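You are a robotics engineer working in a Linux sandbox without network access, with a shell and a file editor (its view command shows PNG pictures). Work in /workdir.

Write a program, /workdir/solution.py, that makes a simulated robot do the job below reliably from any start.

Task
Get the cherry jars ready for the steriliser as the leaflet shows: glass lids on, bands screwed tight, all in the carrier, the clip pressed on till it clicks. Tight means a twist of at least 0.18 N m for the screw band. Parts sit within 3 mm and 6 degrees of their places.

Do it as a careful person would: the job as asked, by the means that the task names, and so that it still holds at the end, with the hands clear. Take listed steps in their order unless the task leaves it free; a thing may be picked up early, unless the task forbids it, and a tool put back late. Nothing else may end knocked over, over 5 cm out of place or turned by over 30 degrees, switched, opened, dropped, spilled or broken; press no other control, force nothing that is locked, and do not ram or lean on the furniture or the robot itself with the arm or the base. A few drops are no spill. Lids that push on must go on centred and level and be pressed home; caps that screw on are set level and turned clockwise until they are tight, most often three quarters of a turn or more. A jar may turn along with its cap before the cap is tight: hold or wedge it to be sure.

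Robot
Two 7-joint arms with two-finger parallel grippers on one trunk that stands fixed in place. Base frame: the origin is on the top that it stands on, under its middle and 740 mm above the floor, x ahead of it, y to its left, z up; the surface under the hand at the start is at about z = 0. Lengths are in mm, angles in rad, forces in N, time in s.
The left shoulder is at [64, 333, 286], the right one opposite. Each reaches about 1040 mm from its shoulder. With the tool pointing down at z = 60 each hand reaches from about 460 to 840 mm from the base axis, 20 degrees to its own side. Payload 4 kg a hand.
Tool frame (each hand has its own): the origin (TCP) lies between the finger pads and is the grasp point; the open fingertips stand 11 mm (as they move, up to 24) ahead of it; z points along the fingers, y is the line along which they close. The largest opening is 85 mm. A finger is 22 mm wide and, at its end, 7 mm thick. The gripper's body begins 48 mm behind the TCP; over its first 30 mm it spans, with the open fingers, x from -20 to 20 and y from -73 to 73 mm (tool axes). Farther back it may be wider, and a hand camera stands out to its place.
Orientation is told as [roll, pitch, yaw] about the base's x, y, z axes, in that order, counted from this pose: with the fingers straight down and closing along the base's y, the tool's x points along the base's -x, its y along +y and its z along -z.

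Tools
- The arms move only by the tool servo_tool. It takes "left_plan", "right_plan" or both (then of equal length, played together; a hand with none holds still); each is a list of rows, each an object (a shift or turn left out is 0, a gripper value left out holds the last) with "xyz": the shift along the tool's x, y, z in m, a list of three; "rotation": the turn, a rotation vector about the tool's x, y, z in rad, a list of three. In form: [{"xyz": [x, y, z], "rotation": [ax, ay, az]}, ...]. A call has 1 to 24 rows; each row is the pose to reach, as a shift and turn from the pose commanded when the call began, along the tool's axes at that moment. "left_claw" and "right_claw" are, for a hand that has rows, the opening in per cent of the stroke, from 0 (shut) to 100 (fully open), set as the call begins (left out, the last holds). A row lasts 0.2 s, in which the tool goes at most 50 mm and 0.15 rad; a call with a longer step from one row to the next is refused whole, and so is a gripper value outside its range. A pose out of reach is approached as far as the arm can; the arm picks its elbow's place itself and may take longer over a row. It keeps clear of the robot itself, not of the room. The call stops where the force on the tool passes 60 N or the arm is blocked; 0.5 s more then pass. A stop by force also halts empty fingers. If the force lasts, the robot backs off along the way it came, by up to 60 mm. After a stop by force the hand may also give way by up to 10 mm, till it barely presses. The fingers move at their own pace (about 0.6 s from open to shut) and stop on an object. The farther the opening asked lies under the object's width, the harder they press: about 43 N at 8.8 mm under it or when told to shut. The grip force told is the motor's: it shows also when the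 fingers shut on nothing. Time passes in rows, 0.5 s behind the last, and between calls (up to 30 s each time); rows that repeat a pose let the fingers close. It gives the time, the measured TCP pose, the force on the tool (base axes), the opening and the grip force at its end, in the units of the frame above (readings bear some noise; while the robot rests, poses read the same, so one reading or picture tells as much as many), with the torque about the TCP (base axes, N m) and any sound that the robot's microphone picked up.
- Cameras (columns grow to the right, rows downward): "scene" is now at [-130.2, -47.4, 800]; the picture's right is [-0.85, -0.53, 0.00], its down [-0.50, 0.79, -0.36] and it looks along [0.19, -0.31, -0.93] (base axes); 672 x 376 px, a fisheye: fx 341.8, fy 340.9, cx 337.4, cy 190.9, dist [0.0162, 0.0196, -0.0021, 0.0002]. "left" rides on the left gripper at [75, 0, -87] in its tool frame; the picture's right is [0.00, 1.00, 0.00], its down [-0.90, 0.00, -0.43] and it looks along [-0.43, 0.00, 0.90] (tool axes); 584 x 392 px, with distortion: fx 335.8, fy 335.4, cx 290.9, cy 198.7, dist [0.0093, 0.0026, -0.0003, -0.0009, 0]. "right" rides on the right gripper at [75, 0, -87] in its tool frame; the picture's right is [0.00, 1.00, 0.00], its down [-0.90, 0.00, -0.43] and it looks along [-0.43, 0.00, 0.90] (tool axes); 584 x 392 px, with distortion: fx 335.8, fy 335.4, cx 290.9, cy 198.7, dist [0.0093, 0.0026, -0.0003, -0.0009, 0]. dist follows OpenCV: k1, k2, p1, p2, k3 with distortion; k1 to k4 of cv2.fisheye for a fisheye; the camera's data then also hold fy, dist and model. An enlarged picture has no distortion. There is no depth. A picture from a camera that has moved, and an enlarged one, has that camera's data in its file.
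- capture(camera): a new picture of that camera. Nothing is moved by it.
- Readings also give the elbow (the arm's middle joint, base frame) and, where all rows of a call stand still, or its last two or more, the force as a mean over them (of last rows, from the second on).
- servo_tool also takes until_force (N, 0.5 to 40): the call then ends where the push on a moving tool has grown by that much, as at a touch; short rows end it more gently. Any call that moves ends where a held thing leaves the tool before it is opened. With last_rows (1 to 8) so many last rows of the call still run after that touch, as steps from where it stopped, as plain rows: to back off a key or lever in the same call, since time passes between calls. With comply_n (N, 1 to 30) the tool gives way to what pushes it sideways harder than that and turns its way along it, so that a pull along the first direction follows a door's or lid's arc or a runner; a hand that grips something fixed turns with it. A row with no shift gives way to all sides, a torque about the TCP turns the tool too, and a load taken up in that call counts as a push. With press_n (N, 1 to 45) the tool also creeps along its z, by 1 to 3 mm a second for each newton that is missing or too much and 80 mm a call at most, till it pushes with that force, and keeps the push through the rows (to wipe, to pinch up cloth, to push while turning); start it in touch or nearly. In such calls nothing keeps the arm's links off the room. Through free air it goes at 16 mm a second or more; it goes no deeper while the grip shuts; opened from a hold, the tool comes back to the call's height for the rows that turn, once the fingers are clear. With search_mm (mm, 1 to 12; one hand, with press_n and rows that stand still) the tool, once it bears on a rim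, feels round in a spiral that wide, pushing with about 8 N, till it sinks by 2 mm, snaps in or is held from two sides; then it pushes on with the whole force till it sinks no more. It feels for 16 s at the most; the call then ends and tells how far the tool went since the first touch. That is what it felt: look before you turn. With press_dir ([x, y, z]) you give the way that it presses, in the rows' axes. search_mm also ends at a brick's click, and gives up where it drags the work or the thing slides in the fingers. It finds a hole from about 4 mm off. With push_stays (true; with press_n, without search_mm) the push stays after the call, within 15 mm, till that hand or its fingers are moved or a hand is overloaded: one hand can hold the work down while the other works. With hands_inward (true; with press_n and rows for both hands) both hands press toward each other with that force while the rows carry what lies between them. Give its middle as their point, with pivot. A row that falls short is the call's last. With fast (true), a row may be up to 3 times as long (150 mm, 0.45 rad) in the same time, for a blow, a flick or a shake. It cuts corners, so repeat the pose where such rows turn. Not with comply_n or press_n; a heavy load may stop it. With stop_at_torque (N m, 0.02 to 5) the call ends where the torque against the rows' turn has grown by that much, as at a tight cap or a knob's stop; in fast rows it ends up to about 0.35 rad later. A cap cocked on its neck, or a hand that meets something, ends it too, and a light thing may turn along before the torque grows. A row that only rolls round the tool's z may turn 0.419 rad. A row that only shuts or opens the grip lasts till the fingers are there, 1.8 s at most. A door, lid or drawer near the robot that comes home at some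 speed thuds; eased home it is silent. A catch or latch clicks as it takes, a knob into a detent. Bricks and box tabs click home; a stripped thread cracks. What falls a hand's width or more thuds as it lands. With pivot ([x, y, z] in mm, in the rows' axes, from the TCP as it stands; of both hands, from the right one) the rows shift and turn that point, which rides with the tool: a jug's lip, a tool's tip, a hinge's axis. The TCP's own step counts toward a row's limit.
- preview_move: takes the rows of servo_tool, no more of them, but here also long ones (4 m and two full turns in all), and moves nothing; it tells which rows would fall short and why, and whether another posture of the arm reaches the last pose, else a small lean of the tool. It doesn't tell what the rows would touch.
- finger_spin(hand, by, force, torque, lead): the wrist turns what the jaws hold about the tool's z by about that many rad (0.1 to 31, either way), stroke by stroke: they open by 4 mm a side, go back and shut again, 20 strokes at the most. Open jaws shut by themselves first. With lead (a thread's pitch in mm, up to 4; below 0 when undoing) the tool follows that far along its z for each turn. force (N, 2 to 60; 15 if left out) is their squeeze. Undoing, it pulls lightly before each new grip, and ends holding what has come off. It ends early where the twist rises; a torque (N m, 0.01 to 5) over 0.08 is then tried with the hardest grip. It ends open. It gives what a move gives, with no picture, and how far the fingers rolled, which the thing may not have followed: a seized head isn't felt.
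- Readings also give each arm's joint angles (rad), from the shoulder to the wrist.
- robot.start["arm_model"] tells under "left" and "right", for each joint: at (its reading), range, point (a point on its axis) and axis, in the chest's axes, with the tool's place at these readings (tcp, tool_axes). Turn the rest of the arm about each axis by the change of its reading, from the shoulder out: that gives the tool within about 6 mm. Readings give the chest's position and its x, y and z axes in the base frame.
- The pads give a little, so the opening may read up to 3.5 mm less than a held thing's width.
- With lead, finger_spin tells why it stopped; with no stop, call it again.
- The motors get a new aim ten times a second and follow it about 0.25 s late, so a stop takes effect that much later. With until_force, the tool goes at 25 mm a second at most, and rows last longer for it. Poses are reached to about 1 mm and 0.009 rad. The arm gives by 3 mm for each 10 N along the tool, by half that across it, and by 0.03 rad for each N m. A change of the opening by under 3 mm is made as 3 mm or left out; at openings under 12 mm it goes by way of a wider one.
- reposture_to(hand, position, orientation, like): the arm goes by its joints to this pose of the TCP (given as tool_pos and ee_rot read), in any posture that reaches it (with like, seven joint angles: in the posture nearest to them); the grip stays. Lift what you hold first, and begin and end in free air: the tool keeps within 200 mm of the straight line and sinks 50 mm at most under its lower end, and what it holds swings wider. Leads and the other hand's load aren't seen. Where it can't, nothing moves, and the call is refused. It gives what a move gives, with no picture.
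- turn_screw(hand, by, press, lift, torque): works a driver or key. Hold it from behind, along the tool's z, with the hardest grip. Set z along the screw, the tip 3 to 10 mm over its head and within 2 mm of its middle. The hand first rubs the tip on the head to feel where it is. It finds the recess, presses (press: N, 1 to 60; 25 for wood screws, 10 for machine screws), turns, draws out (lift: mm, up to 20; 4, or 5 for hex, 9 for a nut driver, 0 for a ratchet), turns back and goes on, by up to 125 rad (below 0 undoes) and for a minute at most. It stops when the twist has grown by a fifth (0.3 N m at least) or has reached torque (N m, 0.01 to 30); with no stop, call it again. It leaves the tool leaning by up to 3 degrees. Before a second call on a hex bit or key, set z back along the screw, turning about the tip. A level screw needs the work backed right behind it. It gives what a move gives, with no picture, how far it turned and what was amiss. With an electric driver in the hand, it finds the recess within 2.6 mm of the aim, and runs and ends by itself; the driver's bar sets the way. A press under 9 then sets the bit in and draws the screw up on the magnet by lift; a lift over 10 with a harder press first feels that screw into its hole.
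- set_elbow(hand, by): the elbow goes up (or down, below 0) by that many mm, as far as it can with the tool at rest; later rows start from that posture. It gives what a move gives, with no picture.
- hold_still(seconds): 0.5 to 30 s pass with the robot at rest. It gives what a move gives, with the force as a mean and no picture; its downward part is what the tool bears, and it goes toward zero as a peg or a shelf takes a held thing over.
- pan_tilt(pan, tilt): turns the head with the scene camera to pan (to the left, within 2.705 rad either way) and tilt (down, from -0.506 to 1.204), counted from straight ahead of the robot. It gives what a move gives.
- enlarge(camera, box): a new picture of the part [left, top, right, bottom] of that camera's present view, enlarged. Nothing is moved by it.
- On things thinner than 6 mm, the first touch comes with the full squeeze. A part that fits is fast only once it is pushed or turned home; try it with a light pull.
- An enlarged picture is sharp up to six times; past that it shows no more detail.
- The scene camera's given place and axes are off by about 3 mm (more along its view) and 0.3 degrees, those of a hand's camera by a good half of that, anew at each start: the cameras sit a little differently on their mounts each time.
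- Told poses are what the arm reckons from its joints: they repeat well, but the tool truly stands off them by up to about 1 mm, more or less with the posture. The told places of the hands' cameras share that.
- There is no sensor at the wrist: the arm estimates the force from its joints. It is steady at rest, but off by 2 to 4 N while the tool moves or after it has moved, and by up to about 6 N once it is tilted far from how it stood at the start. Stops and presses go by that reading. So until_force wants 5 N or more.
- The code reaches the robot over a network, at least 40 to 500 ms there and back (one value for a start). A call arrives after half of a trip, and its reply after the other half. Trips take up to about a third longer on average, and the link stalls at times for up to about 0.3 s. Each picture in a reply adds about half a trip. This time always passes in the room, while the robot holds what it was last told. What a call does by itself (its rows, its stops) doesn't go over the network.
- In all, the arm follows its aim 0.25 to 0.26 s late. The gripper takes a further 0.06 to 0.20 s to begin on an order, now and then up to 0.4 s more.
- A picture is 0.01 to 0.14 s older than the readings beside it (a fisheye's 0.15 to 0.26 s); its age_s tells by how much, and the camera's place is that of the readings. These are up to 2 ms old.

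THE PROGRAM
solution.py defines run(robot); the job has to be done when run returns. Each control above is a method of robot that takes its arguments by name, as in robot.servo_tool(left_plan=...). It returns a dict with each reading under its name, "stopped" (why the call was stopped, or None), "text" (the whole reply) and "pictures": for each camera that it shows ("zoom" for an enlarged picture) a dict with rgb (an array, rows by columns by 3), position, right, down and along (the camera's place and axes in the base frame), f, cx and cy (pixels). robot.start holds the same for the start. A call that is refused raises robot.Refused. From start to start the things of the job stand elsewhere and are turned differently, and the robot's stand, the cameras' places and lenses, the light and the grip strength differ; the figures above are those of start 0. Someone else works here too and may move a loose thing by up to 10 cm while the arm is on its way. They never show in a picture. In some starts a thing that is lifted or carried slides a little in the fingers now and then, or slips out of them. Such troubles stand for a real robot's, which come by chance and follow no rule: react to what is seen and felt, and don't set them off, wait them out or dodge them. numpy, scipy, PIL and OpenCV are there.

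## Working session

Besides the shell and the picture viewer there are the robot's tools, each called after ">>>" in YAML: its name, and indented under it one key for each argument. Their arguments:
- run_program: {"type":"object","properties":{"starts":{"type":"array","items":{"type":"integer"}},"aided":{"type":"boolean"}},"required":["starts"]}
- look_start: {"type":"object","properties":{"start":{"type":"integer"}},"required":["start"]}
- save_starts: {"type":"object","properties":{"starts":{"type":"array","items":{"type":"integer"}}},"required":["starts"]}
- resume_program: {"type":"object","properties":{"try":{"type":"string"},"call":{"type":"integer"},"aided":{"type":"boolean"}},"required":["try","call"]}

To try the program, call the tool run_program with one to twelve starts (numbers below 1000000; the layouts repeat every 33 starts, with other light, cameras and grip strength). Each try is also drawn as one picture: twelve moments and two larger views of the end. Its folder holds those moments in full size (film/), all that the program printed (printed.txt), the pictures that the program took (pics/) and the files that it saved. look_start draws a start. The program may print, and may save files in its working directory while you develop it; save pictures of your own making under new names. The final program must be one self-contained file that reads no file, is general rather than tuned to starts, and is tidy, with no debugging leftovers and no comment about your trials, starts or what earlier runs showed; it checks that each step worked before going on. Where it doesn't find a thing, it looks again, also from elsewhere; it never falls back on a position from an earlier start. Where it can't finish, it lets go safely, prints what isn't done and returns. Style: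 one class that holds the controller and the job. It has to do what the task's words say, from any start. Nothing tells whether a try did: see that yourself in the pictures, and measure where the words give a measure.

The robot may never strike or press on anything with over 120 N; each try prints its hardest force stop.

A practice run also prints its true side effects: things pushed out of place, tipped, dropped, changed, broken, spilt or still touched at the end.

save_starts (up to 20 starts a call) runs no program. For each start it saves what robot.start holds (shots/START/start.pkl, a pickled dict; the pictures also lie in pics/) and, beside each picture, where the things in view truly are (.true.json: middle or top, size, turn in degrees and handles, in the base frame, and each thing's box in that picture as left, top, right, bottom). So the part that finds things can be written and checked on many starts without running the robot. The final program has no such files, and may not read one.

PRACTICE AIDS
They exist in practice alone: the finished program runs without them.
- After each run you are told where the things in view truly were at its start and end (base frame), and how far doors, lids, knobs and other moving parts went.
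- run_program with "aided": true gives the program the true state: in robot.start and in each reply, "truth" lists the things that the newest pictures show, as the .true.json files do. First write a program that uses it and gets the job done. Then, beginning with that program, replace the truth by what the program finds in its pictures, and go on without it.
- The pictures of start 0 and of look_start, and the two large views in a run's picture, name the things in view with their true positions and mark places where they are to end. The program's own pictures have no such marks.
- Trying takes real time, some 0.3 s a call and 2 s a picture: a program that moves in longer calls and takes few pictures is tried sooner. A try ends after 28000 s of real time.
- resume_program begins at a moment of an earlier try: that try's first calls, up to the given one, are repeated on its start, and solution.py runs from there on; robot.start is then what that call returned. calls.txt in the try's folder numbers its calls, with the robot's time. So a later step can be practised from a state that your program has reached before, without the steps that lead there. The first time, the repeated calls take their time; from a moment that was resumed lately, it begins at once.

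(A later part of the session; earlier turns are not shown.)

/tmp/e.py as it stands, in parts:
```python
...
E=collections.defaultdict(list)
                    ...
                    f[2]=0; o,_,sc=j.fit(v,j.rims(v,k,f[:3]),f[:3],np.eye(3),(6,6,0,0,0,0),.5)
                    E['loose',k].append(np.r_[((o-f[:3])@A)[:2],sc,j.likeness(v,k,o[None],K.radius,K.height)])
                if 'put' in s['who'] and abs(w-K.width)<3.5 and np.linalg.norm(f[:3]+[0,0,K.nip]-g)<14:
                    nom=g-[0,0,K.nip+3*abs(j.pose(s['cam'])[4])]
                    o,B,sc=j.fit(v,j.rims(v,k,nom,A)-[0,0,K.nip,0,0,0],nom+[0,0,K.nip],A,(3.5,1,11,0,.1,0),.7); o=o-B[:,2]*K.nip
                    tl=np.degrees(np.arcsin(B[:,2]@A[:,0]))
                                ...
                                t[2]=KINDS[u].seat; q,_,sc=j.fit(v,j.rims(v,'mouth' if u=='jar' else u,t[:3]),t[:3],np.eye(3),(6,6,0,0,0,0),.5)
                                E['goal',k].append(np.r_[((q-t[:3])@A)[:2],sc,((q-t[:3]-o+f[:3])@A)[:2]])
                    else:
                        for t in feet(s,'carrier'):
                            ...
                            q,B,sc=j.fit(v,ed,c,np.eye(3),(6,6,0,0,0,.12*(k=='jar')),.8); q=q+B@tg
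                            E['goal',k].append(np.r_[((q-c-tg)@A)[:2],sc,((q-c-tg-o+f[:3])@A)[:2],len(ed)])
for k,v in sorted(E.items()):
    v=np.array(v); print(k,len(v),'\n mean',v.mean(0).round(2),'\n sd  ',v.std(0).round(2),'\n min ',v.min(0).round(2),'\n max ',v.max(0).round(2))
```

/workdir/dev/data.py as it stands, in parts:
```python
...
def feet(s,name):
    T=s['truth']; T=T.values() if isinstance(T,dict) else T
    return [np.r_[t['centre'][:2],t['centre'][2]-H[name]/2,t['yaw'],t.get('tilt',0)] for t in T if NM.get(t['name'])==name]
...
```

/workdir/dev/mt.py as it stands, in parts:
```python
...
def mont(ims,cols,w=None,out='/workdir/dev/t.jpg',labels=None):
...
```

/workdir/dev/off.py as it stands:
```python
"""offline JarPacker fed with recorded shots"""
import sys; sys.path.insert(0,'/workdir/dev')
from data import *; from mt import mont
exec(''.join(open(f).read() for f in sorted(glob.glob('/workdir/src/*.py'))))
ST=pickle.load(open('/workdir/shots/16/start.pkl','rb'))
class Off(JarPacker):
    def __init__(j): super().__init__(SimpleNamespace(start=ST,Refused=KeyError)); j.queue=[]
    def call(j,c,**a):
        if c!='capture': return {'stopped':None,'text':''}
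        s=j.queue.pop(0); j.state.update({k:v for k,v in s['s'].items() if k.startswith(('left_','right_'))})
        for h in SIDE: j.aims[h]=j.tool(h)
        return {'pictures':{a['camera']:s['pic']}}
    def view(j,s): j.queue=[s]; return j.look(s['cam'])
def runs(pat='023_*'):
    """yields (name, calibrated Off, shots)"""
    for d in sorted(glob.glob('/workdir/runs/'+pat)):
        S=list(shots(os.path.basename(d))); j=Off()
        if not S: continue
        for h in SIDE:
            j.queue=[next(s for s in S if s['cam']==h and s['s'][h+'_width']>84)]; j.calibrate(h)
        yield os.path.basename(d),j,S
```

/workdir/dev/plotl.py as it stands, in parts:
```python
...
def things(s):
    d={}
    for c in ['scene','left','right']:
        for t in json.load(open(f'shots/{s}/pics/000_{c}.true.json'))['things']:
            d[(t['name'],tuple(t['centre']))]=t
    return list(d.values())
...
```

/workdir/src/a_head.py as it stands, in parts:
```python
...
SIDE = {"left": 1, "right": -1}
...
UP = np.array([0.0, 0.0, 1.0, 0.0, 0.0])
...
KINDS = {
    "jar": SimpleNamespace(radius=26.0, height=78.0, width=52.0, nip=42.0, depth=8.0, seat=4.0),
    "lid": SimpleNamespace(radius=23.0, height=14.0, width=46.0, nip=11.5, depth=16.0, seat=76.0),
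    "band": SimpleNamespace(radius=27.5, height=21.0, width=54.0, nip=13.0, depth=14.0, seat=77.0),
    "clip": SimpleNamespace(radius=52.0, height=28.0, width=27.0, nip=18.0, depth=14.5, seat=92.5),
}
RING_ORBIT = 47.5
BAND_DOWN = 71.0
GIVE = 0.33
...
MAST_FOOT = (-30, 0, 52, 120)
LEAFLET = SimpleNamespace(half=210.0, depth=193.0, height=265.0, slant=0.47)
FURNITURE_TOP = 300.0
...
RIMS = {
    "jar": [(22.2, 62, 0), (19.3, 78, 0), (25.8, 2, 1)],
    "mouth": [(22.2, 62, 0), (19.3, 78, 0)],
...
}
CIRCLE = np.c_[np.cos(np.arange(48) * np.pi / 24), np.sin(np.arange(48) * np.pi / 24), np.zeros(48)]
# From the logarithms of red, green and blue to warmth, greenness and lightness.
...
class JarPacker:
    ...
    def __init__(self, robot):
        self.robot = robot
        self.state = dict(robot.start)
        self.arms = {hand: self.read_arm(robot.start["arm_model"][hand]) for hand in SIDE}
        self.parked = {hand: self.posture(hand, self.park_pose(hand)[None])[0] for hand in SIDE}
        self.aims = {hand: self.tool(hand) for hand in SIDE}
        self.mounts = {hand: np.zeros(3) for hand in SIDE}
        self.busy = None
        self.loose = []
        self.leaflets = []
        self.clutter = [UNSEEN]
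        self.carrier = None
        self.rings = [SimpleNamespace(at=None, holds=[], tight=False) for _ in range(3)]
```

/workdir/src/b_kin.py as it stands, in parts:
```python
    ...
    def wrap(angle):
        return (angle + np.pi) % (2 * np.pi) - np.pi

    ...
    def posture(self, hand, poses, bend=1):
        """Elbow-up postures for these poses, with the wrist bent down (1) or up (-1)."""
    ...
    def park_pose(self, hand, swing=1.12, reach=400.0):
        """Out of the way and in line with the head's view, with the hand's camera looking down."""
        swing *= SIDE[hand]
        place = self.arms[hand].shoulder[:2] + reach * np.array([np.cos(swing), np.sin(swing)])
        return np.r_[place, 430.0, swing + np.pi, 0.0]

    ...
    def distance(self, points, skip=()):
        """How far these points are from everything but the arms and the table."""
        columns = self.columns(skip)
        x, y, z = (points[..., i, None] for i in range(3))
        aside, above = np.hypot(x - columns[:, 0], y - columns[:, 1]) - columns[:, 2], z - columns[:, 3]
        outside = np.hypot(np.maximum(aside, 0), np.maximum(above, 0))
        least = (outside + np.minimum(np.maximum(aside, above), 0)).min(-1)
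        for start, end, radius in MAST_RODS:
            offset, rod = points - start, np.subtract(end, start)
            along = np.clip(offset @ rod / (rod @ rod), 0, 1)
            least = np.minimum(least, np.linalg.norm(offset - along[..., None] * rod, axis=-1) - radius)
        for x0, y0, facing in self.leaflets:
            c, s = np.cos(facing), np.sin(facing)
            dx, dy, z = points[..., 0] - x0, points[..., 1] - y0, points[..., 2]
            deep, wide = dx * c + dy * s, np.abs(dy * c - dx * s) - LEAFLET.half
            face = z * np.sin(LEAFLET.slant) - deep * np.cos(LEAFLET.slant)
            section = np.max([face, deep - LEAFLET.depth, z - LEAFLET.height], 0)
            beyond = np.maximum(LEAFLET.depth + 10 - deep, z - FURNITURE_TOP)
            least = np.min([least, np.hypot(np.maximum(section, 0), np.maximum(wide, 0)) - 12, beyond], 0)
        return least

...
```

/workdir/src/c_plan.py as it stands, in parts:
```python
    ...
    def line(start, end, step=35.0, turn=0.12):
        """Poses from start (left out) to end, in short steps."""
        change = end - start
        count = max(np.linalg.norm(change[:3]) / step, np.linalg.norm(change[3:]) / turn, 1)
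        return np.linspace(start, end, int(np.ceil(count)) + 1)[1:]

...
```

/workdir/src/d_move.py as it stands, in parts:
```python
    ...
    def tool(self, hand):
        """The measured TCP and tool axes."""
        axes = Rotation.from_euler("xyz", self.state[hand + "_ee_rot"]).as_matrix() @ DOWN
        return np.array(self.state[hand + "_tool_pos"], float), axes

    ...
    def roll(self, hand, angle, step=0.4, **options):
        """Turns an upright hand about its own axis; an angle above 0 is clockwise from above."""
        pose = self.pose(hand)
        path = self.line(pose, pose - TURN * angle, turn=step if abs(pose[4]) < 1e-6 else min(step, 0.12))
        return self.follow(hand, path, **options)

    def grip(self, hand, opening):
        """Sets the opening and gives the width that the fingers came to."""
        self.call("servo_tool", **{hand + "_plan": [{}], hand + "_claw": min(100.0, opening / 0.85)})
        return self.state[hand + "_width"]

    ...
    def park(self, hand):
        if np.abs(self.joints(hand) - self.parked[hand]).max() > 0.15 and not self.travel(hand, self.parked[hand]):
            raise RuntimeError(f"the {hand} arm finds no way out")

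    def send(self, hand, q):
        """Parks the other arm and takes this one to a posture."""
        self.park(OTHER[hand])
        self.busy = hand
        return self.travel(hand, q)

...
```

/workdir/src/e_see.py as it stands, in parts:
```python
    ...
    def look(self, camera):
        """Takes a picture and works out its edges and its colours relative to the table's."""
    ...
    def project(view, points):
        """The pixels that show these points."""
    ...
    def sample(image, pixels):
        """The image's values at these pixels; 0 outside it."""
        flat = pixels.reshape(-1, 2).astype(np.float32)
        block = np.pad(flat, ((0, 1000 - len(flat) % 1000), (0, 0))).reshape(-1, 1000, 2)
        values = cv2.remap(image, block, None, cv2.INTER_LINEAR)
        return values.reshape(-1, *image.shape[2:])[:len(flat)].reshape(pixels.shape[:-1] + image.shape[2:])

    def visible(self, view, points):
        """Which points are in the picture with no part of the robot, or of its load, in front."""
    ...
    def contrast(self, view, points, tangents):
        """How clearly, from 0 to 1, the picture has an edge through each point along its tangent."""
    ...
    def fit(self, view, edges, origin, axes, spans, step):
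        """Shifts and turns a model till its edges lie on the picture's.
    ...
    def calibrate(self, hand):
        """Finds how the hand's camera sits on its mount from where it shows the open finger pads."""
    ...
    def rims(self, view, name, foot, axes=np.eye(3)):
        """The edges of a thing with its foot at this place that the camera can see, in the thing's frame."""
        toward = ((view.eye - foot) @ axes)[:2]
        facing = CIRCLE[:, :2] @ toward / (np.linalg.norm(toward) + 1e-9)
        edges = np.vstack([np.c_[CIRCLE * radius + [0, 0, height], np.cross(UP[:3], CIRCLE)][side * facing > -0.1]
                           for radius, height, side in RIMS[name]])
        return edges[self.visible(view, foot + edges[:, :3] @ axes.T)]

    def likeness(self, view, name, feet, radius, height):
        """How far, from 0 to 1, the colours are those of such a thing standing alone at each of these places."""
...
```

```bash
cd /workdir && cat > /tmp/v.py <<'E'
import sys; sys.path.insert(0,'/workdir/dev')
from off import *
ims={m:[] for m in('loose','held','seat','ring','flip')}
def crop(v,c,r,marks,j):
    uv=j.project(v,c); s=v.f*r/((c-v.eye)@v.axes[:,2]); k=160/s
    im=cv2.warpAffine(v.rgb,np.array([[k,0,160-k*uv[0]],[0,k,160-k*uv[1]]]),(320,320),flags=cv2.INTER_CUBIC)
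    for P in marks:
        for q in j.project(v,P[::3]): cv2.circle(im,tuple(np.round((q-uv)*k+160).astype(int)),1,(0,0,255),-1)
    return im
for name,j,S in runs():
    got=set()
    for s in S:
        if 'survey' in s['who'] or not('take' in s['who'] or 'put' in s['who']): continue
        tcp=np.array(s['s'][s['cam']+'_tool_pos']); w=s['s'][s['cam']+'_width']
        for f in feet(s,'lid'):
            if np.hypot(*(f[:2]-tcp[:2]))>8: continue
            m='flip' if f[4]>90 or (f[2]<2 and name[-2:]=='46' and s['n']>1e9) else 'loose' if f[2]<2 else 'held' if f[2]>120 else 'seat' if 52<w<56 else None
            if m is None or (m in got and m!='flip'): continue
            got.add(m); v=j.view(s); ims[m].append(crop(v,f[:3]+[0,0,10],36,[f[:3]+CIRCLE*23+[0,0,z] for z in(12.2,)],j))
        for t in feet(s,'carrier'):
            if 'put' in s['who'] and 49<w<53 and tcp[2]<160 and 'ring' not in got:
                c=t[:3]*[1,1,0]; q=min([c+47.5*np.array([np.cos(b),np.sin(b),0]) for b in np.radians(t[3]+90+np.arange(3)*120)],key=lambda q:np.hypot(*(q-tcp)[:2]))
                got.add('ring'); v=j.view(s); ims['ring'].append(crop(v,q+[0,0,20],50,[q+CIRCLE*28.3+[0,0,24],c+CIRCLE*83+[0,0,13.5]],j))
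print({k:len(v) for k,v in ims.items()})
mont(sum([v[:5] for v in ims.values()],[]),5)
E
python /tmp/v.py
```

```text
{'loose': 11, 'held': 10, 'seat': 9, 'ring': 12, 'flip': 0}
```

View /workdir/dev/t.jpg

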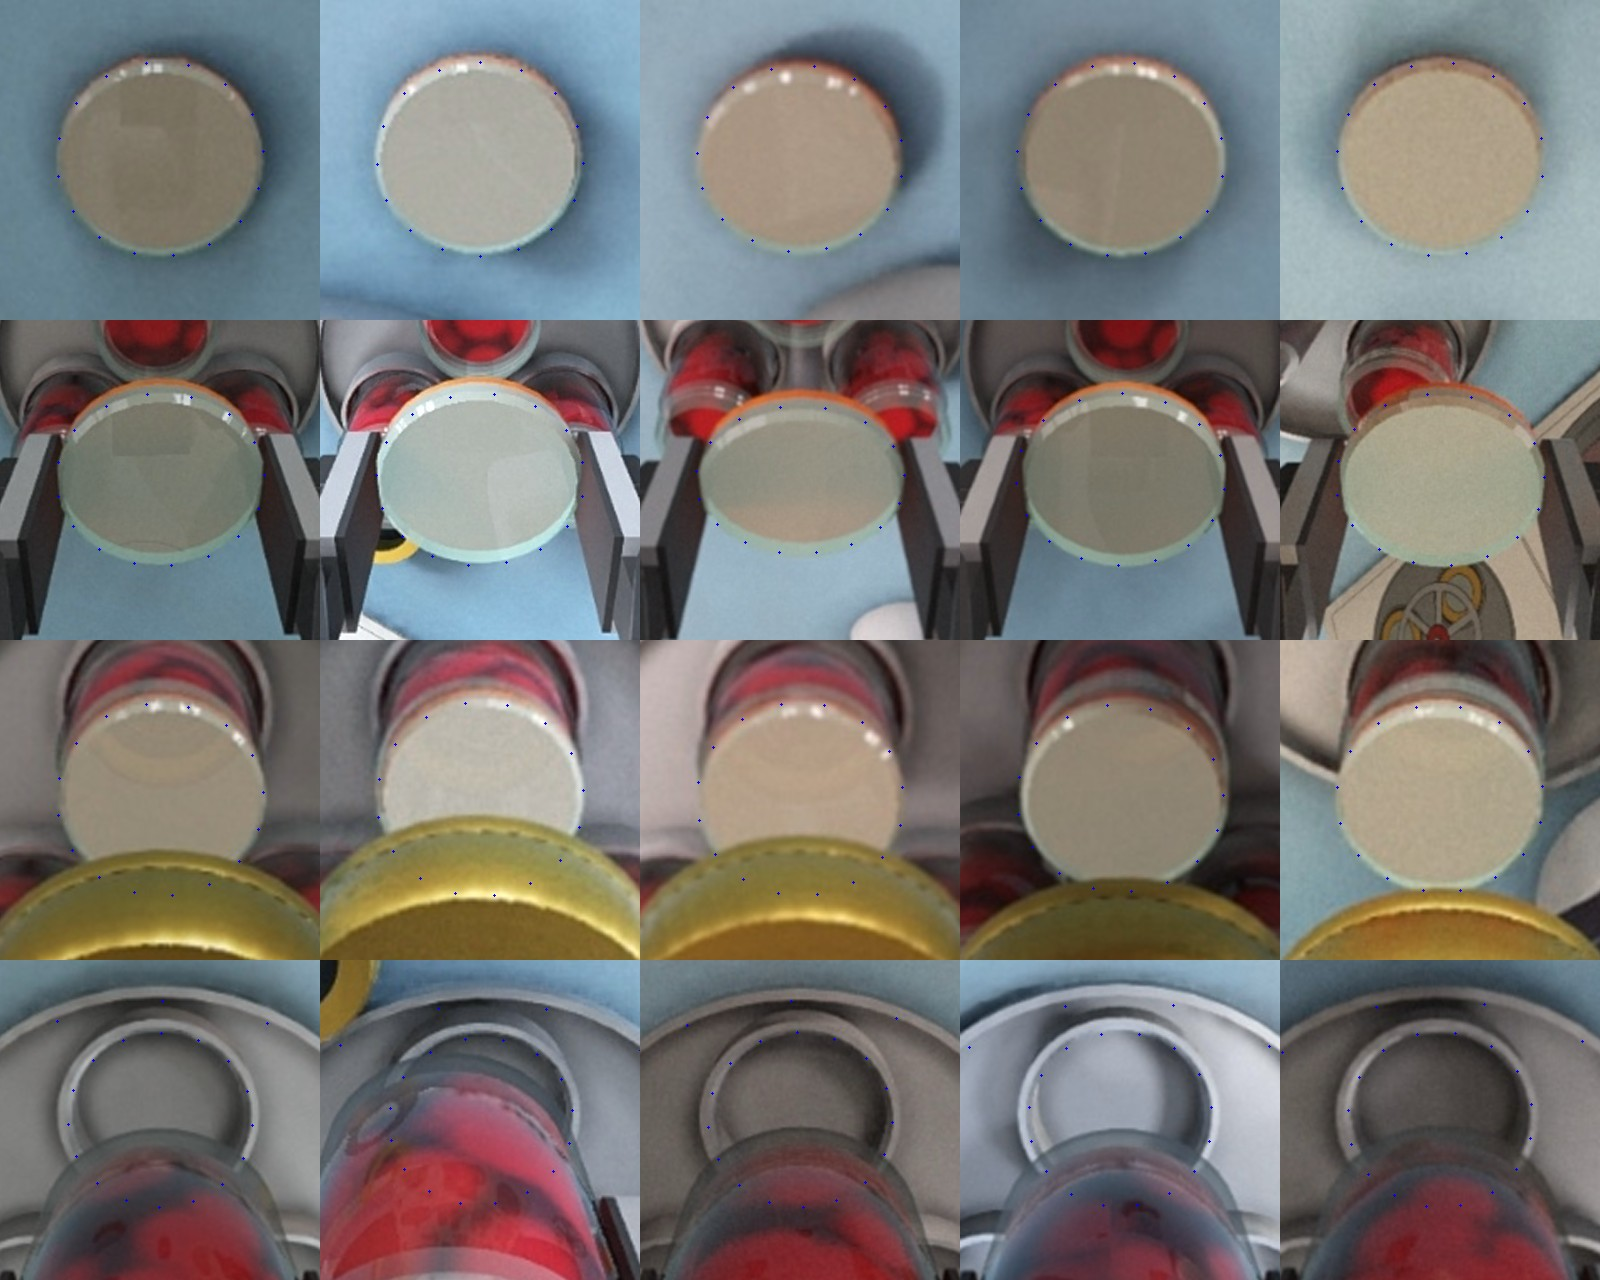

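```bash
cd /workdir && cat > /tmp/rz.py <<'E'
import sys; sys.path.insert(0,'/workdir/dev')
from off import *
U=CIRCLE; T=np.cross([0,0,1.],U)
RR={'lid loose':(16,28,-4,20),'lid seat':(16,28,-4,20),'lid held':(16,28,-4,20),'ring':(22,34,6,30),'rim':(78,90,-2,22),'mouth':(16,28,56,80)}
acc={k:[] for k in RR}
def add(k,v,c,j):
    r0,r1,z0,z1=RR[k]; r=np.arange(r0,r1,.1); z=np.arange(z0,z1,.25)[::-1]
    d=v.eye-c; d[2]=0; d/=np.linalg.norm(d); mm=U@d
    P=c+r[None,:,None,None]*U+z[:,None,None,None]*np.array([0,0,1.]); e=j.contrast(v,P,T)
    acc[k].append(np.stack([e[...,mm>.7].mean(-1),e[...,(mm<.45)&(mm>-.2)].mean(-1),e[...,mm<-.7].mean(-1)],-1))
for name,j,S in runs():
    for s in S:
        if 'survey' in s['who'] or not('take' in s['who'] or 'put' in s['who']): continue
        v=j.view(s); tcp,R=j.tool(s['cam']); w=s['s'][s['cam']+'_width']
        if R[2,2]>-.99: continue
        for f in feet(s,'lid'):
            if f[4]>1 or np.hypot(*(f[:2]-tcp[:2]))>6: continue
            if f[2]<2: add('lid loose',v,f[:3]*[1,1,0],j)
            elif f[2]>120: add('lid held',v,f[:3],j)
            elif 56<w<60: add('lid seat',v,np.r_[f[:2],76],j)
        for f in feet(s,'jar'):
            if f[4]<1 and np.hypot(*(f[:2]-tcp[:2]))<6 and 44<w<48 and abs(f[2]-4)<2: add('mouth',v,np.r_[f[:2],4],j)
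        for t in feet(s,'carrier'):
            c=t[:3]*[1,1,0]; q=min([c+47.5*np.array([np.cos(b),np.sin(b),0]) for b in np.radians(t[3]+90+np.arange(3)*120)],key=lambda q:np.hypot(*(q-tcp)[:2]))
            if 'put' in s['who'] and np.hypot(*(c-tcp)[:2])<60: add('rim',v,c,j)
            if 'put' in s['who'] and 49<w<53 and tcp[2]<160: add('ring',v,q,j)
ims=[]
for k,v in acc.items():
    m=np.mean(v,0); print(k,len(v),m.max((0,1)).round(2)); m=np.clip((m-.1)/(m.max((0,1))-.1),0,1)**3*255; r0,r1,z0,z1=RR[k]
    S=40; Z=16
    im=cv2.resize(m,(int((r1-r0)*S),int((z1-z0)*Z))).astype(np.uint8).copy()
    for r in range(r0,r1,1): x=int((r-r0+.05)*S); cv2.line(im,(x,0),(x,8),(255,255,255)); cv2.putText(im,str(r),(x,20),0,.4,(255,255,255))
    for z in range(z0,z1,2): y=int((z1-z-.12)*Z); cv2.line(im,(0,y),(8,y),(255,255,255)); cv2.putText(im,str(z),(10,y+4),0,.4,(255,255,255))
    ims.append(im)
mont(ims,3)
E
time python /tmp/rz.py
```

```text
lid loose 29 [0.51 0.36 0.37]
lid seat 18 [0.62 0.58 0.71]
lid held 17 [0.67 0.69 0.38]
ring 31 [0.62 0.55 0.26]
rim 148 [0.56 0.66 0.4 ]
mouth 17 [0.75 0.67 0.66]
real	0m37.951s
user	0m35.800s
sys	0m3.753s
```

View /workdir/dev/t.jpg

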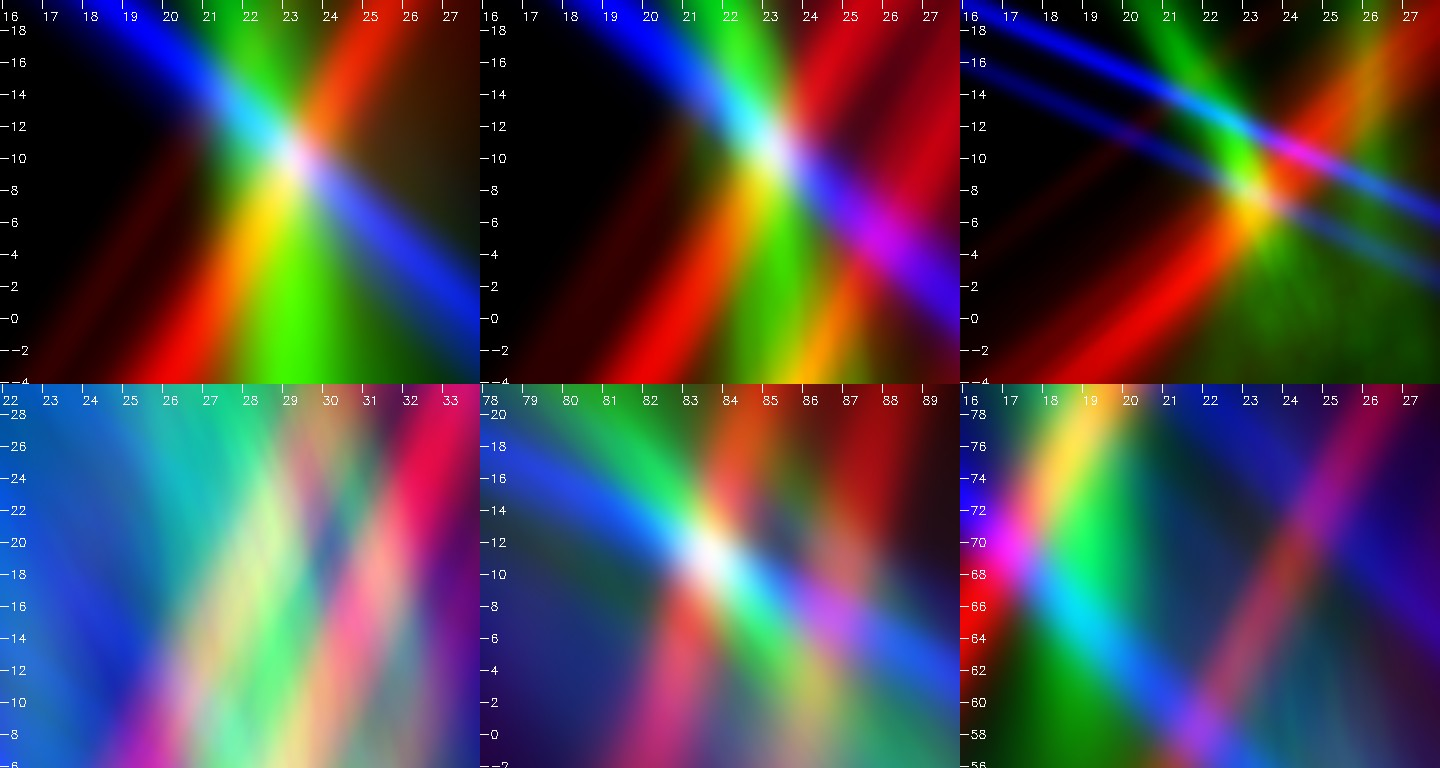

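```bash
cd /workdir && python - <<'E'
s=open('/workdir/src/a_head.py').read()
a=s.index('    "jar": [(22.2, 62, 0)'); b=s.index('}',a)
s=s[:a]+'''    "jar": [(19, 65.6, -1), (19.3, 77.5, 1), (23.1, 63.7, 1), (25.8, 2, 1)],
    "mouth": [(19, 65.6, -1), (19.3, 77.5, 1), (23.1, 63.7, 1)],
    "lid": [(23, 11.8, -1), (23.2, 8.3, 1)],
    "band": [(16.6, 20.8, 0), (25.9, 21, 0), (27.2, 0, 1)],
    "clip": [(4.3, 28, 0), (13.5, 28, 0), (44, 3, 0), (51.5, 3, 0)],
    "carrier": [(83.6, 11.3, 0), (87, 11.3, 0)],
    "ring": [(28.5, 21, 0), (31.5, 21, 0)],
'''+s[b:]
open('/workdir/src/a_head.py','w').write(s)
s=open('/tmp/e.py').read()
s=s.replace("(3.5,1,11,0,.1,0)","(3.5,1,11,0,.1*(k!='lid'),0)").replace("K.radius,K.height)])","K.radius,K.height)])\n                    if E['loose',k][-1][-1]<.4: print(name,s['n'],k,E['loose',k][-1].round(2),f)")
s=s.replace("E['goal',k].append(np.r_[((q-t[:3])@A)[:2],sc,((q-t[:3]-o+f[:3])@A)[:2]])","E['goal',k].append(np.r_[((q-t[:3])@A)[:2],sc,((q-t[:3]-o+f[:3])@A)[:2]])\n                                if abs(E['goal',k][-1][3:]).max()>1.6: print(name,s['n'],k,E['goal',k][-1].round(1))")
s=s.replace("[:2],len(ed)])","[:2],len(ed)])\n                            if abs(E['goal',k][-1][3:5]).max()>1.6: print(name,s['n'],k,E['goal',k][-1].round(1))")
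s=s.replace("'\\n mean',v.mean(0).round(2),'\\n sd  ',v.std(0).round(2),'\\n min ',v.min(0).round(2),'\\n max ',v.max(0).round(2)","'mean',v.mean(0).round(2),'sd',v.std(0).round(2),'min',v.min(0).round(2)[2:4]")
open('/tmp/e.py','w').write(s)
E
time python /tmp/e.py
```

```text
023_start16 195 band [-3.3  0.4  0.6 -2.3 -0.1]
023_start33 181 band [-4.5 -0.4  0.5 -3.7 -0.2]
023_start34 139 band [-2.7 -0.5  0.5 -3.4  0.1]
023_start34 173 band [ 1.4  0.2  0.6  2.1 -0.2]
023_start34 400 clip [ 4.1  2.   0.7  4.3  1.2 42. ]
023_start37 53 jar [ 0.57 -1.02  0.64  0.28] [ -25.  420.    0. -113.    0.]
023_start38 39 [ 2.1  0.  -0.   0.6 -2.6  3.  -0.9 -0.4 -5.9]
023_start38 39 jar [ -0.4  -0.4   0.7  -2.5  -0.4 140. ]
023_start38 125 band [0.3 0.8 0.7 1.6 0.1]
023_start39 191 band [-2.5 -0.3  0.7 -1.9  0.2]
023_start39 207 band [-2.5  0.9  0.6 -2.5  1. ]
023_start40 22 jar [ -0.9  -2.7   0.6  -1.4  -1.9 147. ]
023_start40 116 lid [4.26 3.41 0.04 0.  ] [198. -36.   0. 108.   0.]
023_start40 125 lid [ 5.41 -3.27  0.04  0.  ] [198. -36.   0. 108.   0.]
023_start40 134 lid [-4.07 -2.7   0.03  0.  ] [198. -36.   0. 108.   0.]
023_start40 143 lid [ 6.45 -0.67  0.04  0.  ] [198. -36.   0. 108.   0.]
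023_start40 152 lid [0.99 3.82 0.04 0.  ] [198. -36.   0. 108.   0.]
023_start40 161 lid [-2.81 -0.62  0.04  0.  ] [198. -36.   0. 108.   0.]
023_start40 170 lid [1.99 2.22 0.04 0.  ] [198. -36.   0. 108.   0.]
023_start44 114 lid [ 0.2 -1.3  0.7 -1.8 -1.2]
023_start44 146 band [-5.5 -1.7  0.5 -4.  -0.5]
023_start44 162 band [ 1.7 -1.5  0.7  1.8 -0.6]
023_start46 142 band [ 0.8 -1.   0.7  1.6 -1.5]
023_start48 92 lid [-0.4 -0.1  0.7 -1.7  0.1]
023_start48 147 band [ 0.7 -0.1  0.7  1.9  0.1]
023_start48 163 band [ 1.3 -0.4  0.7  1.8 -0.9]
023_start61 147 band [-3.5  0.4  0.7 -1.9 -0. ]
023_start61 187 band [-4.2  0.   0.7 -3.7 -0.1]
('goal', 'band') 27 mean [-0.72 -0.14  0.65 -0.01 -0.11] sd [2.04 0.78 0.06 2.02 0.52] min [ 0.48 -3.97]
('goal', 'clip') 6 mean [ 0.65 -0.15  0.72  0.89 -0.1  47.  ] sd [1.67 1.07 0.03 1.57 0.76 3.06] min [ 0.67 -0.53]
('goal', 'jar') 33 mean [ -0.13  -0.36   0.64  -0.1   -0.29 148.85] sd [ 0.69  0.81  0.04  0.7   0.73 16.84] min [ 0.56 -2.5 ]
('goal', 'lid') 27 mean [ 0.05 -0.43  0.7  -0.36 -0.2 ] sd [0.63 0.74 0.03 0.65 0.59] min [ 0.65 -1.84]
('held', 'band') 28 mean [-0.69 -0.02  0.3   0.69  0.34  0.07 -0.03 -0.    0.15] sd [0.57 0.53 0.74 0.03 0.49 0.26 0.56 0.4  2.44] min [-1.39  0.64]
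('held', 'clip') 6 mean [-0.24 -0.05 -0.08  0.64  0.25  0.    0.28  0.08  0.02] sd [0.35 0.45 0.47 0.02 0.23 0.   0.34 0.27 0.32] min [-0.7   0.61]
('held', 'jar') 36 mean [-0.06 -0.11  0.41  0.6  -0.23  0.11 -0.09  0.06 -0.41] sd [0.61 0.47 0.47 0.04 0.45 0.52 0.56 0.57 1.08] min [-0.57  0.52]
('held', 'lid') 28 mean [ 0.43 -0.2  -1.39  0.61  0.    0.39 -0.1   0.12 -0.09] sd [0.85 0.57 1.97 0.05 0.   0.56 0.56 0.52 0.71] min [-4.93  0.53]
('loose', 'band') 28 mean [-0.31 -0.16  0.72  0.99] sd [0.61 0.76 0.01 0.05] min [0.69 0.74]
('loose', 'clip') 6 mean [-0.08 -0.09  0.66  0.96] sd [0.63 0.99 0.02 0.02] min [0.64 0.93]
('loose', 'jar') 41 mean [-0.11 -0.35  0.67  0.7 ] sd [0.58 0.53 0.03 0.11] min [0.61 0.28]
('loose', 'lid') 40 mean [ 0.29 -0.21  0.48  0.82] sd [1.76 1.4  0.21 0.38] min [0.03 0.  ]
real	1m6.660s
user	1m7.937s
sys	0m3.028s
```

```bash
cd /workdir && cp /tmp/e.py dev/evalfit.py && cat > src/e_survey.py <<'E'

    # ------------------------------------------------------------------ the survey

    def survey(self):
        """Parks both arms and finds everything on the table, looking again from elsewhere for what is missing."""
        for hand in SIDE:
            self.park(hand)
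            self.grip(hand, 85)
            if not self.mounts[hand].any():
                self.calibrate(hand)
        views = [self.look(hand) for hand in SIDE] + self.look_round()
        self.read_table(views)
        for swing, hand in itertools.product(VANTAGES, ("right", "left")):
            if not self.missing():
                break
            if self.send(hand, self.posture(hand, self.park_pose(hand, swing)[None])[0]):
                views += [self.look(hand)] + self.look_round()
                self.read_table(views)
        if self.carrier is None:
            raise RuntimeError("the carrier is nowhere to be seen")

    def look_round(self):
        views = []
        for pan, tilt in ((-1.4, 1.2), (0.0, 1.0), (1.4, 1.2)):
            self.call("pan_tilt", pan=pan, tilt=tilt)
            views.append(self.look("scene"))
        return views

    def wanted(self, name):
        """How many parts of this kind have yet to go to the carrier."""
        if name == "clip":
            return int(not self.clip_on)
        return sum(name not in ring.holds for ring in self.rings)

    def missing(self):
        return self.carrier is None or len(self.loose) < sum(map(self.wanted, KINDS))

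    def read_table(self, views):
        """Works out from these views what stands where."""
        seen = [self.visible(view, CELLS) for view in views]
        bare, paper = (np.max([self.sample(view.shows[colour], self.project(view, CELLS)) * mask
                               for view, mask in zip(views, seen)], 0) for colour in ("table", "grey"))
        patches = cv2.morphologyEx((bare > 0.6).astype(np.uint8), cv2.MORPH_OPEN, np.ones((2, 2)))
        _, labels, stats, _ = cv2.connectedComponentsWithStats(patches)
        top = CELLS[labels == 1 + stats[1:, cv2.CC_STAT_AREA].argmax()]
        self.table = cv2.minAreaRect(top[:, :2].astype(np.float32))
        known, self.carrier = self.carrier, None
        self.loose, self.leaflets, self.clutter = [], [], []
        self.find_leaflets(bare, paper * (1 - bare))
        self.find_carrier(views, known)
        self.find_parts(views)
        self.find_clutter(views, (bare < 0.3) & self.on_table(CELLS, 15), seen)

    def on_table(self, points, inset):
        """Which points lie at least this far inside the table's edges."""
        middle, size, degrees = self.table
        axes = Rotation.from_euler("z", degrees, degrees=True).as_matrix()[:2, :2]
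        return (np.abs((points[..., :2] - middle) @ axes) < np.array(size) / 2 - inset).all(-1)

    def shaded(self, view, points, within):
        """Which points lie in or behind something that is known to stand on the table."""
        rays = view.eye - points
        way = points[:, None] + (rays / rays[:, 2:])[:, None] * np.arange(0, 280, 14)[:, None]
        return (self.distance(way) < within).any(1)

    def find_leaflets(self, bare, paper):
        """Leaflets show as long straight lines with bare table in front and paper behind."""
        deep, wide = np.meshgrid(np.arange(0, 900, CELL), np.arange(-1100, 1101, CELL), indexing="ij")
        for _ in range(3):
            best = (0.3,)
            for facing in np.arange(-1.5, 1.5, 0.03):
                c, s = np.cos(facing), np.sin(facing)
                places = np.stack([deep * c - wide * s, deep * s + wide * c], -1)
                front, face = (self.sample(chart, (places - CELLS[0, 0, :2]) / CELL) for chart in (bare, paper))
                scores = np.prod([cv2.blur(np.roll(chart, -rows, 0), (27, 1))
                                  for chart, rows in ((front, -3), (front, -1), (face, 1), (face, 4))], 0) ** 0.5
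                scores *= self.on_table(places, 90)
                row, column = np.unravel_index(scores.argmax(), scores.shape)
                if scores[row, column] > best[0]:
                    best = scores[row, column], facing, places[row], column, front[row + 1:row + 4].mean(0)
            if len(best) == 1:
                return
            _, facing, places, column, gaps = best
            ends = np.flatnonzero(np.r_[1, gaps[1:-1], 1] > 0.6)
            first, last = max(ends[ends < column].max(), column - 32), min(ends[ends > column].min(), column + 32)
            middle = (places[first] + places[last]) / 2
            self.leaflets.append((*middle, facing, (last - first) * CELL / 2))
            paper = paper * (np.linalg.norm(CELLS[..., :2] - middle, axis=-1) > 330)

    def sightings(self, views, name, radius, height):
        """Places that look like such a thing, each with its rating and the view that shows it."""
        cells = CELLS[self.on_table(CELLS, 0)]
        feet = np.vstack([cells + [dx, dy, 0] for dx in (0, CELL / 2) for dy in (0, CELL / 2)])
        found = []
        for view in views:
            scores = self.likeness(view, name, feet, radius, height)
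            scores[scores > 0] *= ~self.shaded(view, feet[scores > 0] + [0, 0, height], -8)
            for _ in range(6):
                foot = feet[scores.argmax()]
                if scores.max() <= 0:
                    break
                scores[np.linalg.norm(feet - foot, axis=1) < radius] = 0
                foot, contrast = self.place(view, name, foot, 7)
                found.append((contrast * self.likeness(view, name, foot[None], radius, height)[0], foot, view))
        return found

    def find_carrier(self, views, known):
        """Finds the carrier, and how it is turned unless it still stands where it was known to be."""
        rating, foot, view = max(self.sightings(views, "carrier", 87, 11), key=lambda found: found[0], default=(0,) * 3)
        if known is not None and (rating < 0.08 or np.linalg.norm(foot[:2] - known[:2]) < 14):
            self.carrier = known
        elif rating >= 0.08:
            edges = [self.rims(view, "carrier", foot)]
            for ring, spot in zip(self.rings, RING_SPOTS):
                name, seat = ("ring", 0) if not ring.holds else (ring.holds[-1], KINDS[ring.holds[-1]].seat)
                edges.append(self.rims(view, name, foot + [0, 0, seat]) + np.r_[spot[:2], seat, 0, 0, 0])
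            foot, axes, _ = self.fit(view, np.vstack(edges), foot, np.eye(3), (2, 2, 0, 0, 0, np.pi), 2.0)
            self.set_carrier(foot, axes)

    def set_carrier(self, foot, axes):
        self.carrier = np.r_[foot[:2], np.arctan2(axes[1, 0], axes[0, 0])]
        for ring, spot in zip(self.rings, RING_SPOTS):
            ring.at = (foot + axes @ spot)[:2]

    def find_parts(self, views):
        """Keeps the best sightings, as many of each kind as the job still needs."""
        found = [(rating, name, foot) for name, kind in KINDS.items() if self.wanted(name)
                 for rating, foot, _ in self.sightings(views, name, kind.radius, kind.height)]
        self.found = found
        for rating, name, foot in sorted(found, key=lambda sighting: -sighting[0]):
            free = all(np.linalg.norm(foot - part.at) > KINDS[name].radius + KINDS[part.kind].radius - 12
                       for part in self.loose)
            if rating > 0.15 and free and sum(part.kind == name for part in self.loose) < self.wanted(name):
                self.loose.append(SimpleNamespace(kind=name, at=foot, rating=rating))

    def find_clutter(self, views, covered, seen):
        """Whatever else covers the table becomes cylinders, as high as no view sees the table through them."""
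        points = CELLS[covered]
        covered[covered] = np.any([mask[covered] & ~self.shaded(view, points, 6) for view, mask in zip(views, seen)], 0)
        depths = cv2.distanceTransform(cv2.morphologyEx(covered.astype(np.uint8), cv2.MORPH_OPEN, np.ones((2, 2))),
                                       cv2.DIST_L2, 5)
        points, depths = CELLS[depths > 0], depths[depths > 0]
        levels = np.arange(10.0, 231, 10)
        above = points[:, None] + levels[:, None] * UP[:3]
        clear = np.any([self.sample(view.shows["table"], self.project(view, above)) * self.visible(view, above) > 0.6
                        for view in views], 0)
        tops = np.where(clear.any(1), levels[clear.argmax(1)], levels[-1])
        while depths.any():
            centre, radius = points[depths.argmax()], (depths.max() + 1.2) * CELL
            inside = np.linalg.norm(points - centre, axis=1) < radius - 4
            self.clutter.append((*centre[:2], radius, tops[inside].max() + 10))
            depths[inside] = 0
E
cat >> src/e_see.py <<'E'

    def place(self, view, name, foot, span):
        """Where, within this span of a place, the foot of an upright thing is, and how clear its edges are."""
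        edges = self.rims(view, name, foot)
        if len(edges) < 24:
            return foot, 0.0
        step = 1.2 * np.linalg.norm(foot - view.eye) / view.f
        return self.fit(view, edges, foot, np.eye(3), (span, span, 0, 0, 0, 0), step)[::2]
E
python - <<'E'
s=open('/workdir/src/a_head.py').read()
s=s.replace('''RING_ORBIT = 47.5
''','''RING_SPOTS = 47.5 * np.array([(np.cos(angle), np.sin(angle), 0) for angle in np.radians([0, 120, 240])])
''').replace("LEAFLET = SimpleNamespace(half=210.0, depth","LEAFLET = SimpleNamespace(depth").replace('''CIRCLE = ''','''CELL = 10.0
CELLS = np.stack(np.meshgrid(np.arange(-600, 1100, CELL), np.arange(-1000, 1200, CELL), 0), -1)[:, :, 0]
VANTAGES = (0.3, 1.9, -0.4)
CIRCLE = ''').replace('''        self.carrier = None
''','''        self.table = self.carrier = None
        self.clip_on = False
''')
open('/workdir/src/a_head.py','w').write(s)
s=open('/workdir/src/b_kin.py').read()
s=s.replace("for x0, y0, facing in self.leaflets","for x0, y0, facing, half in self.leaflets").replace("LEAFLET.half","half")
open('/workdir/src/b_kin.py','w').write(s)
E
cat > dev/evalsurvey.py <<'E'
import sys,time; sys.path.insert(0,'/workdir/dev')
from off import *
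np.set_printoptions(suppress=True,linewidth=200)
ims=[];lab=[]
for name,j,S in runs(sys.argv[1]):
    st=int(name.split('start')[1]); T={'truth':things(st%33)}
    S=[s for s in S if 'survey' in s['who'] and 'calib' not in s['who']][:5]; V=[j.view(s) for s in S]; t0=time.time(); j.read_table(V)
    out=[]
    for p in j.loose:
        F=feet(T,p.kind); e=min(np.hypot(*(f[:2]-p.at[:2])) for f in F) if F else 999
        out.append(f'{p.kind[0]}{p.rating:.2f}/{e:.0f}')
    fp=max([(round(r,2),n,f[:2].round().tolist()) for r,n,f in j.found if all(p.kind!=n or np.linalg.norm(p.at-f)>20 for p in j.loose)],default=None)
    c=feet(T,'carrier')[0]; ce=np.hypot(*(c[:2]-j.carrier[:2])); ae=np.degrees(j.wrap(3*(j.carrier[2]-np.radians(c[3]+90)))/3)
    L=[t for t in T['truth'] if t['name']=='jar leaflet'][0]; f=np.radians(L['yaw']+90); d=np.array([np.cos(f),np.sin(f)]); m=np.array(L['centre'][:2])-96.5*d
    le=[(int((l[:2]-m)@d),int((l[:2]-m)@[-d[1],d[0]]),int(np.degrees(j.wrap(l[2]-f))),int(l[3])) for l in map(np.array,j.leaflets)]
    print(st,len(j.loose),'min',min(out,key=lambda o:o[1:5]),'maxerr',max(out,key=lambda o:int(o.split('/')[1])),'next',fp,f'car {ce:.0f} {ae:.0f}',le,'cl',len(j.clutter),f'{time.time()-t0:.0f}s',flush=True)
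    x,y=np.meshgrid(np.arange(900,-450,-4.),np.arange(1100,-900,-4.),indexing='ij'); P=np.stack([x,y,0*x],-1); top=np.zeros(x.shape+(3,),np.uint8)
    for v in(V[2],V[4],V[3]):
        c=j.sample(v.rgb,j.project(v,P)); ok=c.sum(-1)>0; top[ok]=c[ok]
    px=lambda p:(int((1100-p[1])/4),int((900-p[0])/4))
    for c in j.clutter: cv2.circle(top,px(c),int(c[2]/4),(255,int(255-c[3]),0),1)
    for p in j.loose: cv2.circle(top,px(p.at),int(KINDS[p.kind].radius/4+2),(0,200,0),1)
    for l in j.leaflets: w=np.array([-np.sin(l[2]),np.cos(l[2])])*l[3]; cv2.line(top,px(l[:2]+w),px(l[:2]-w),(255,0,255),2)
    cv2.polylines(top,[np.array([px(p) for p in cv2.boxPoints(j.table)])],True,(0,0,255)); ims.append(top); lab.append(st)
mont(ims,3,labels=lab)
E
time python dev/evalsurvey.py '023_*'
```

```text
16 10 min j0.31/267 maxerr j0.31/267 next (np.float64(0.36), 'jar', [410.0, 316.0]) car 3 -0 [(6, -1, 0, 220), (17, 794, -2, 220), (-488, -323, -87, 10)] cl 33 4s
33 10 min b0.24/902 maxerr b0.24/902 next (np.float64(0.36), 'jar', [226.0, 109.0]) car 9 -1 [(15, -26, 2, 240), (3, 799, -1, 225), (-165, -344, -92, 10)] cl 47 5s
34 10 min j0.35/39 maxerr j0.36/177 next (np.float64(0.38), 'jar', [227.0, 299.0]) car 1 2 [(-21, 1062, 23, 255), (-21, 1062, 23, 255), (-21, 1062, 23, 255)] cl 57 5s
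37 9 min c0.21/11 maxerr b0.76/12 next (np.float64(0.4), 'lid', [239.0, -238.0]) car 8 0 [(7, 813, 2, 235), (7, -1, 2, 220), (-339, 1074, 0, 20)] cl 26 4s
38 8 min j0.47/5 maxerr l0.54/205 next (np.float64(0.39), 'jar', [298.0, 133.0]) car 197 33 [(7, 1, 0, 220), (-7, 846, 0, 235), (-379, 43, 12, 70)] cl 2 5s
39 10 min l0.46/9 maxerr l0.48/9 next (np.float64(0.32), 'jar', [413.0, -25.0]) car 1 1 [(3, -6, -1, 225), (16, 828, -1, 230), (-512, 40, -128, 45)] cl 25 4s
40 10 min l0.40/12 maxerr l0.40/12 next (np.float64(0.36), 'jar', [-84.0, 427.0]) car 2 -1 [(47, 800, -2, 235), (5, -1, 0, 220)] cl 25 4s
44 8 min l0.16/243 maxerr b0.23/876 next (np.float64(0.33), 'jar', [222.0, 244.0]) car 4 -0 [(3, 798, 0, 225), (4, -10, 0, 225), (-459, 139, -62, 10)] cl 24 4s
46 7 min b0.17/912 maxerr b0.17/912 next (np.float64(0.35), 'jar', [145.0, 145.0]) car 9 0 [(9, 810, 0, 230), (11, -9, 0, 220), (-494, 30, -47, 10)] cl 31 5s
48 10 min l0.17/507 maxerr l0.17/507 next (np.float64(0.33), 'jar', [165.0, -149.0]) car 4 1 [(-8, 779, 1, 225), (5, -10, 0, 225), (-489, 23, -127, 50)] cl 35 5s
60 5 min b0.20/998 maxerr b0.20/998 next (np.float64(0.24), 'jar', [193.0, -9.0]) car 2 1 [(-9, 822, 0, 225), (2, -5, 1, 220), (-444, 8, -58, 45)] cl 30 5s
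61 10 min j0.36/37 maxerr j0.36/37 next (np.float64(0.36), 'jar', [380.0, -381.0]) car 2 0 [(6, 36, -2, 260), (-17, 794, 1, 235), (-70, 1234, 23, 270)] cl 32 5s<string>:820: RuntimeWarning: Mean of empty slice.
numpy/_core/_methods.py:136: RuntimeWarning: invalid value encountered in divide
  ret = um.true_divide(

real	0m59.768s
user	1m5.130s
sys	0m3.842s
```

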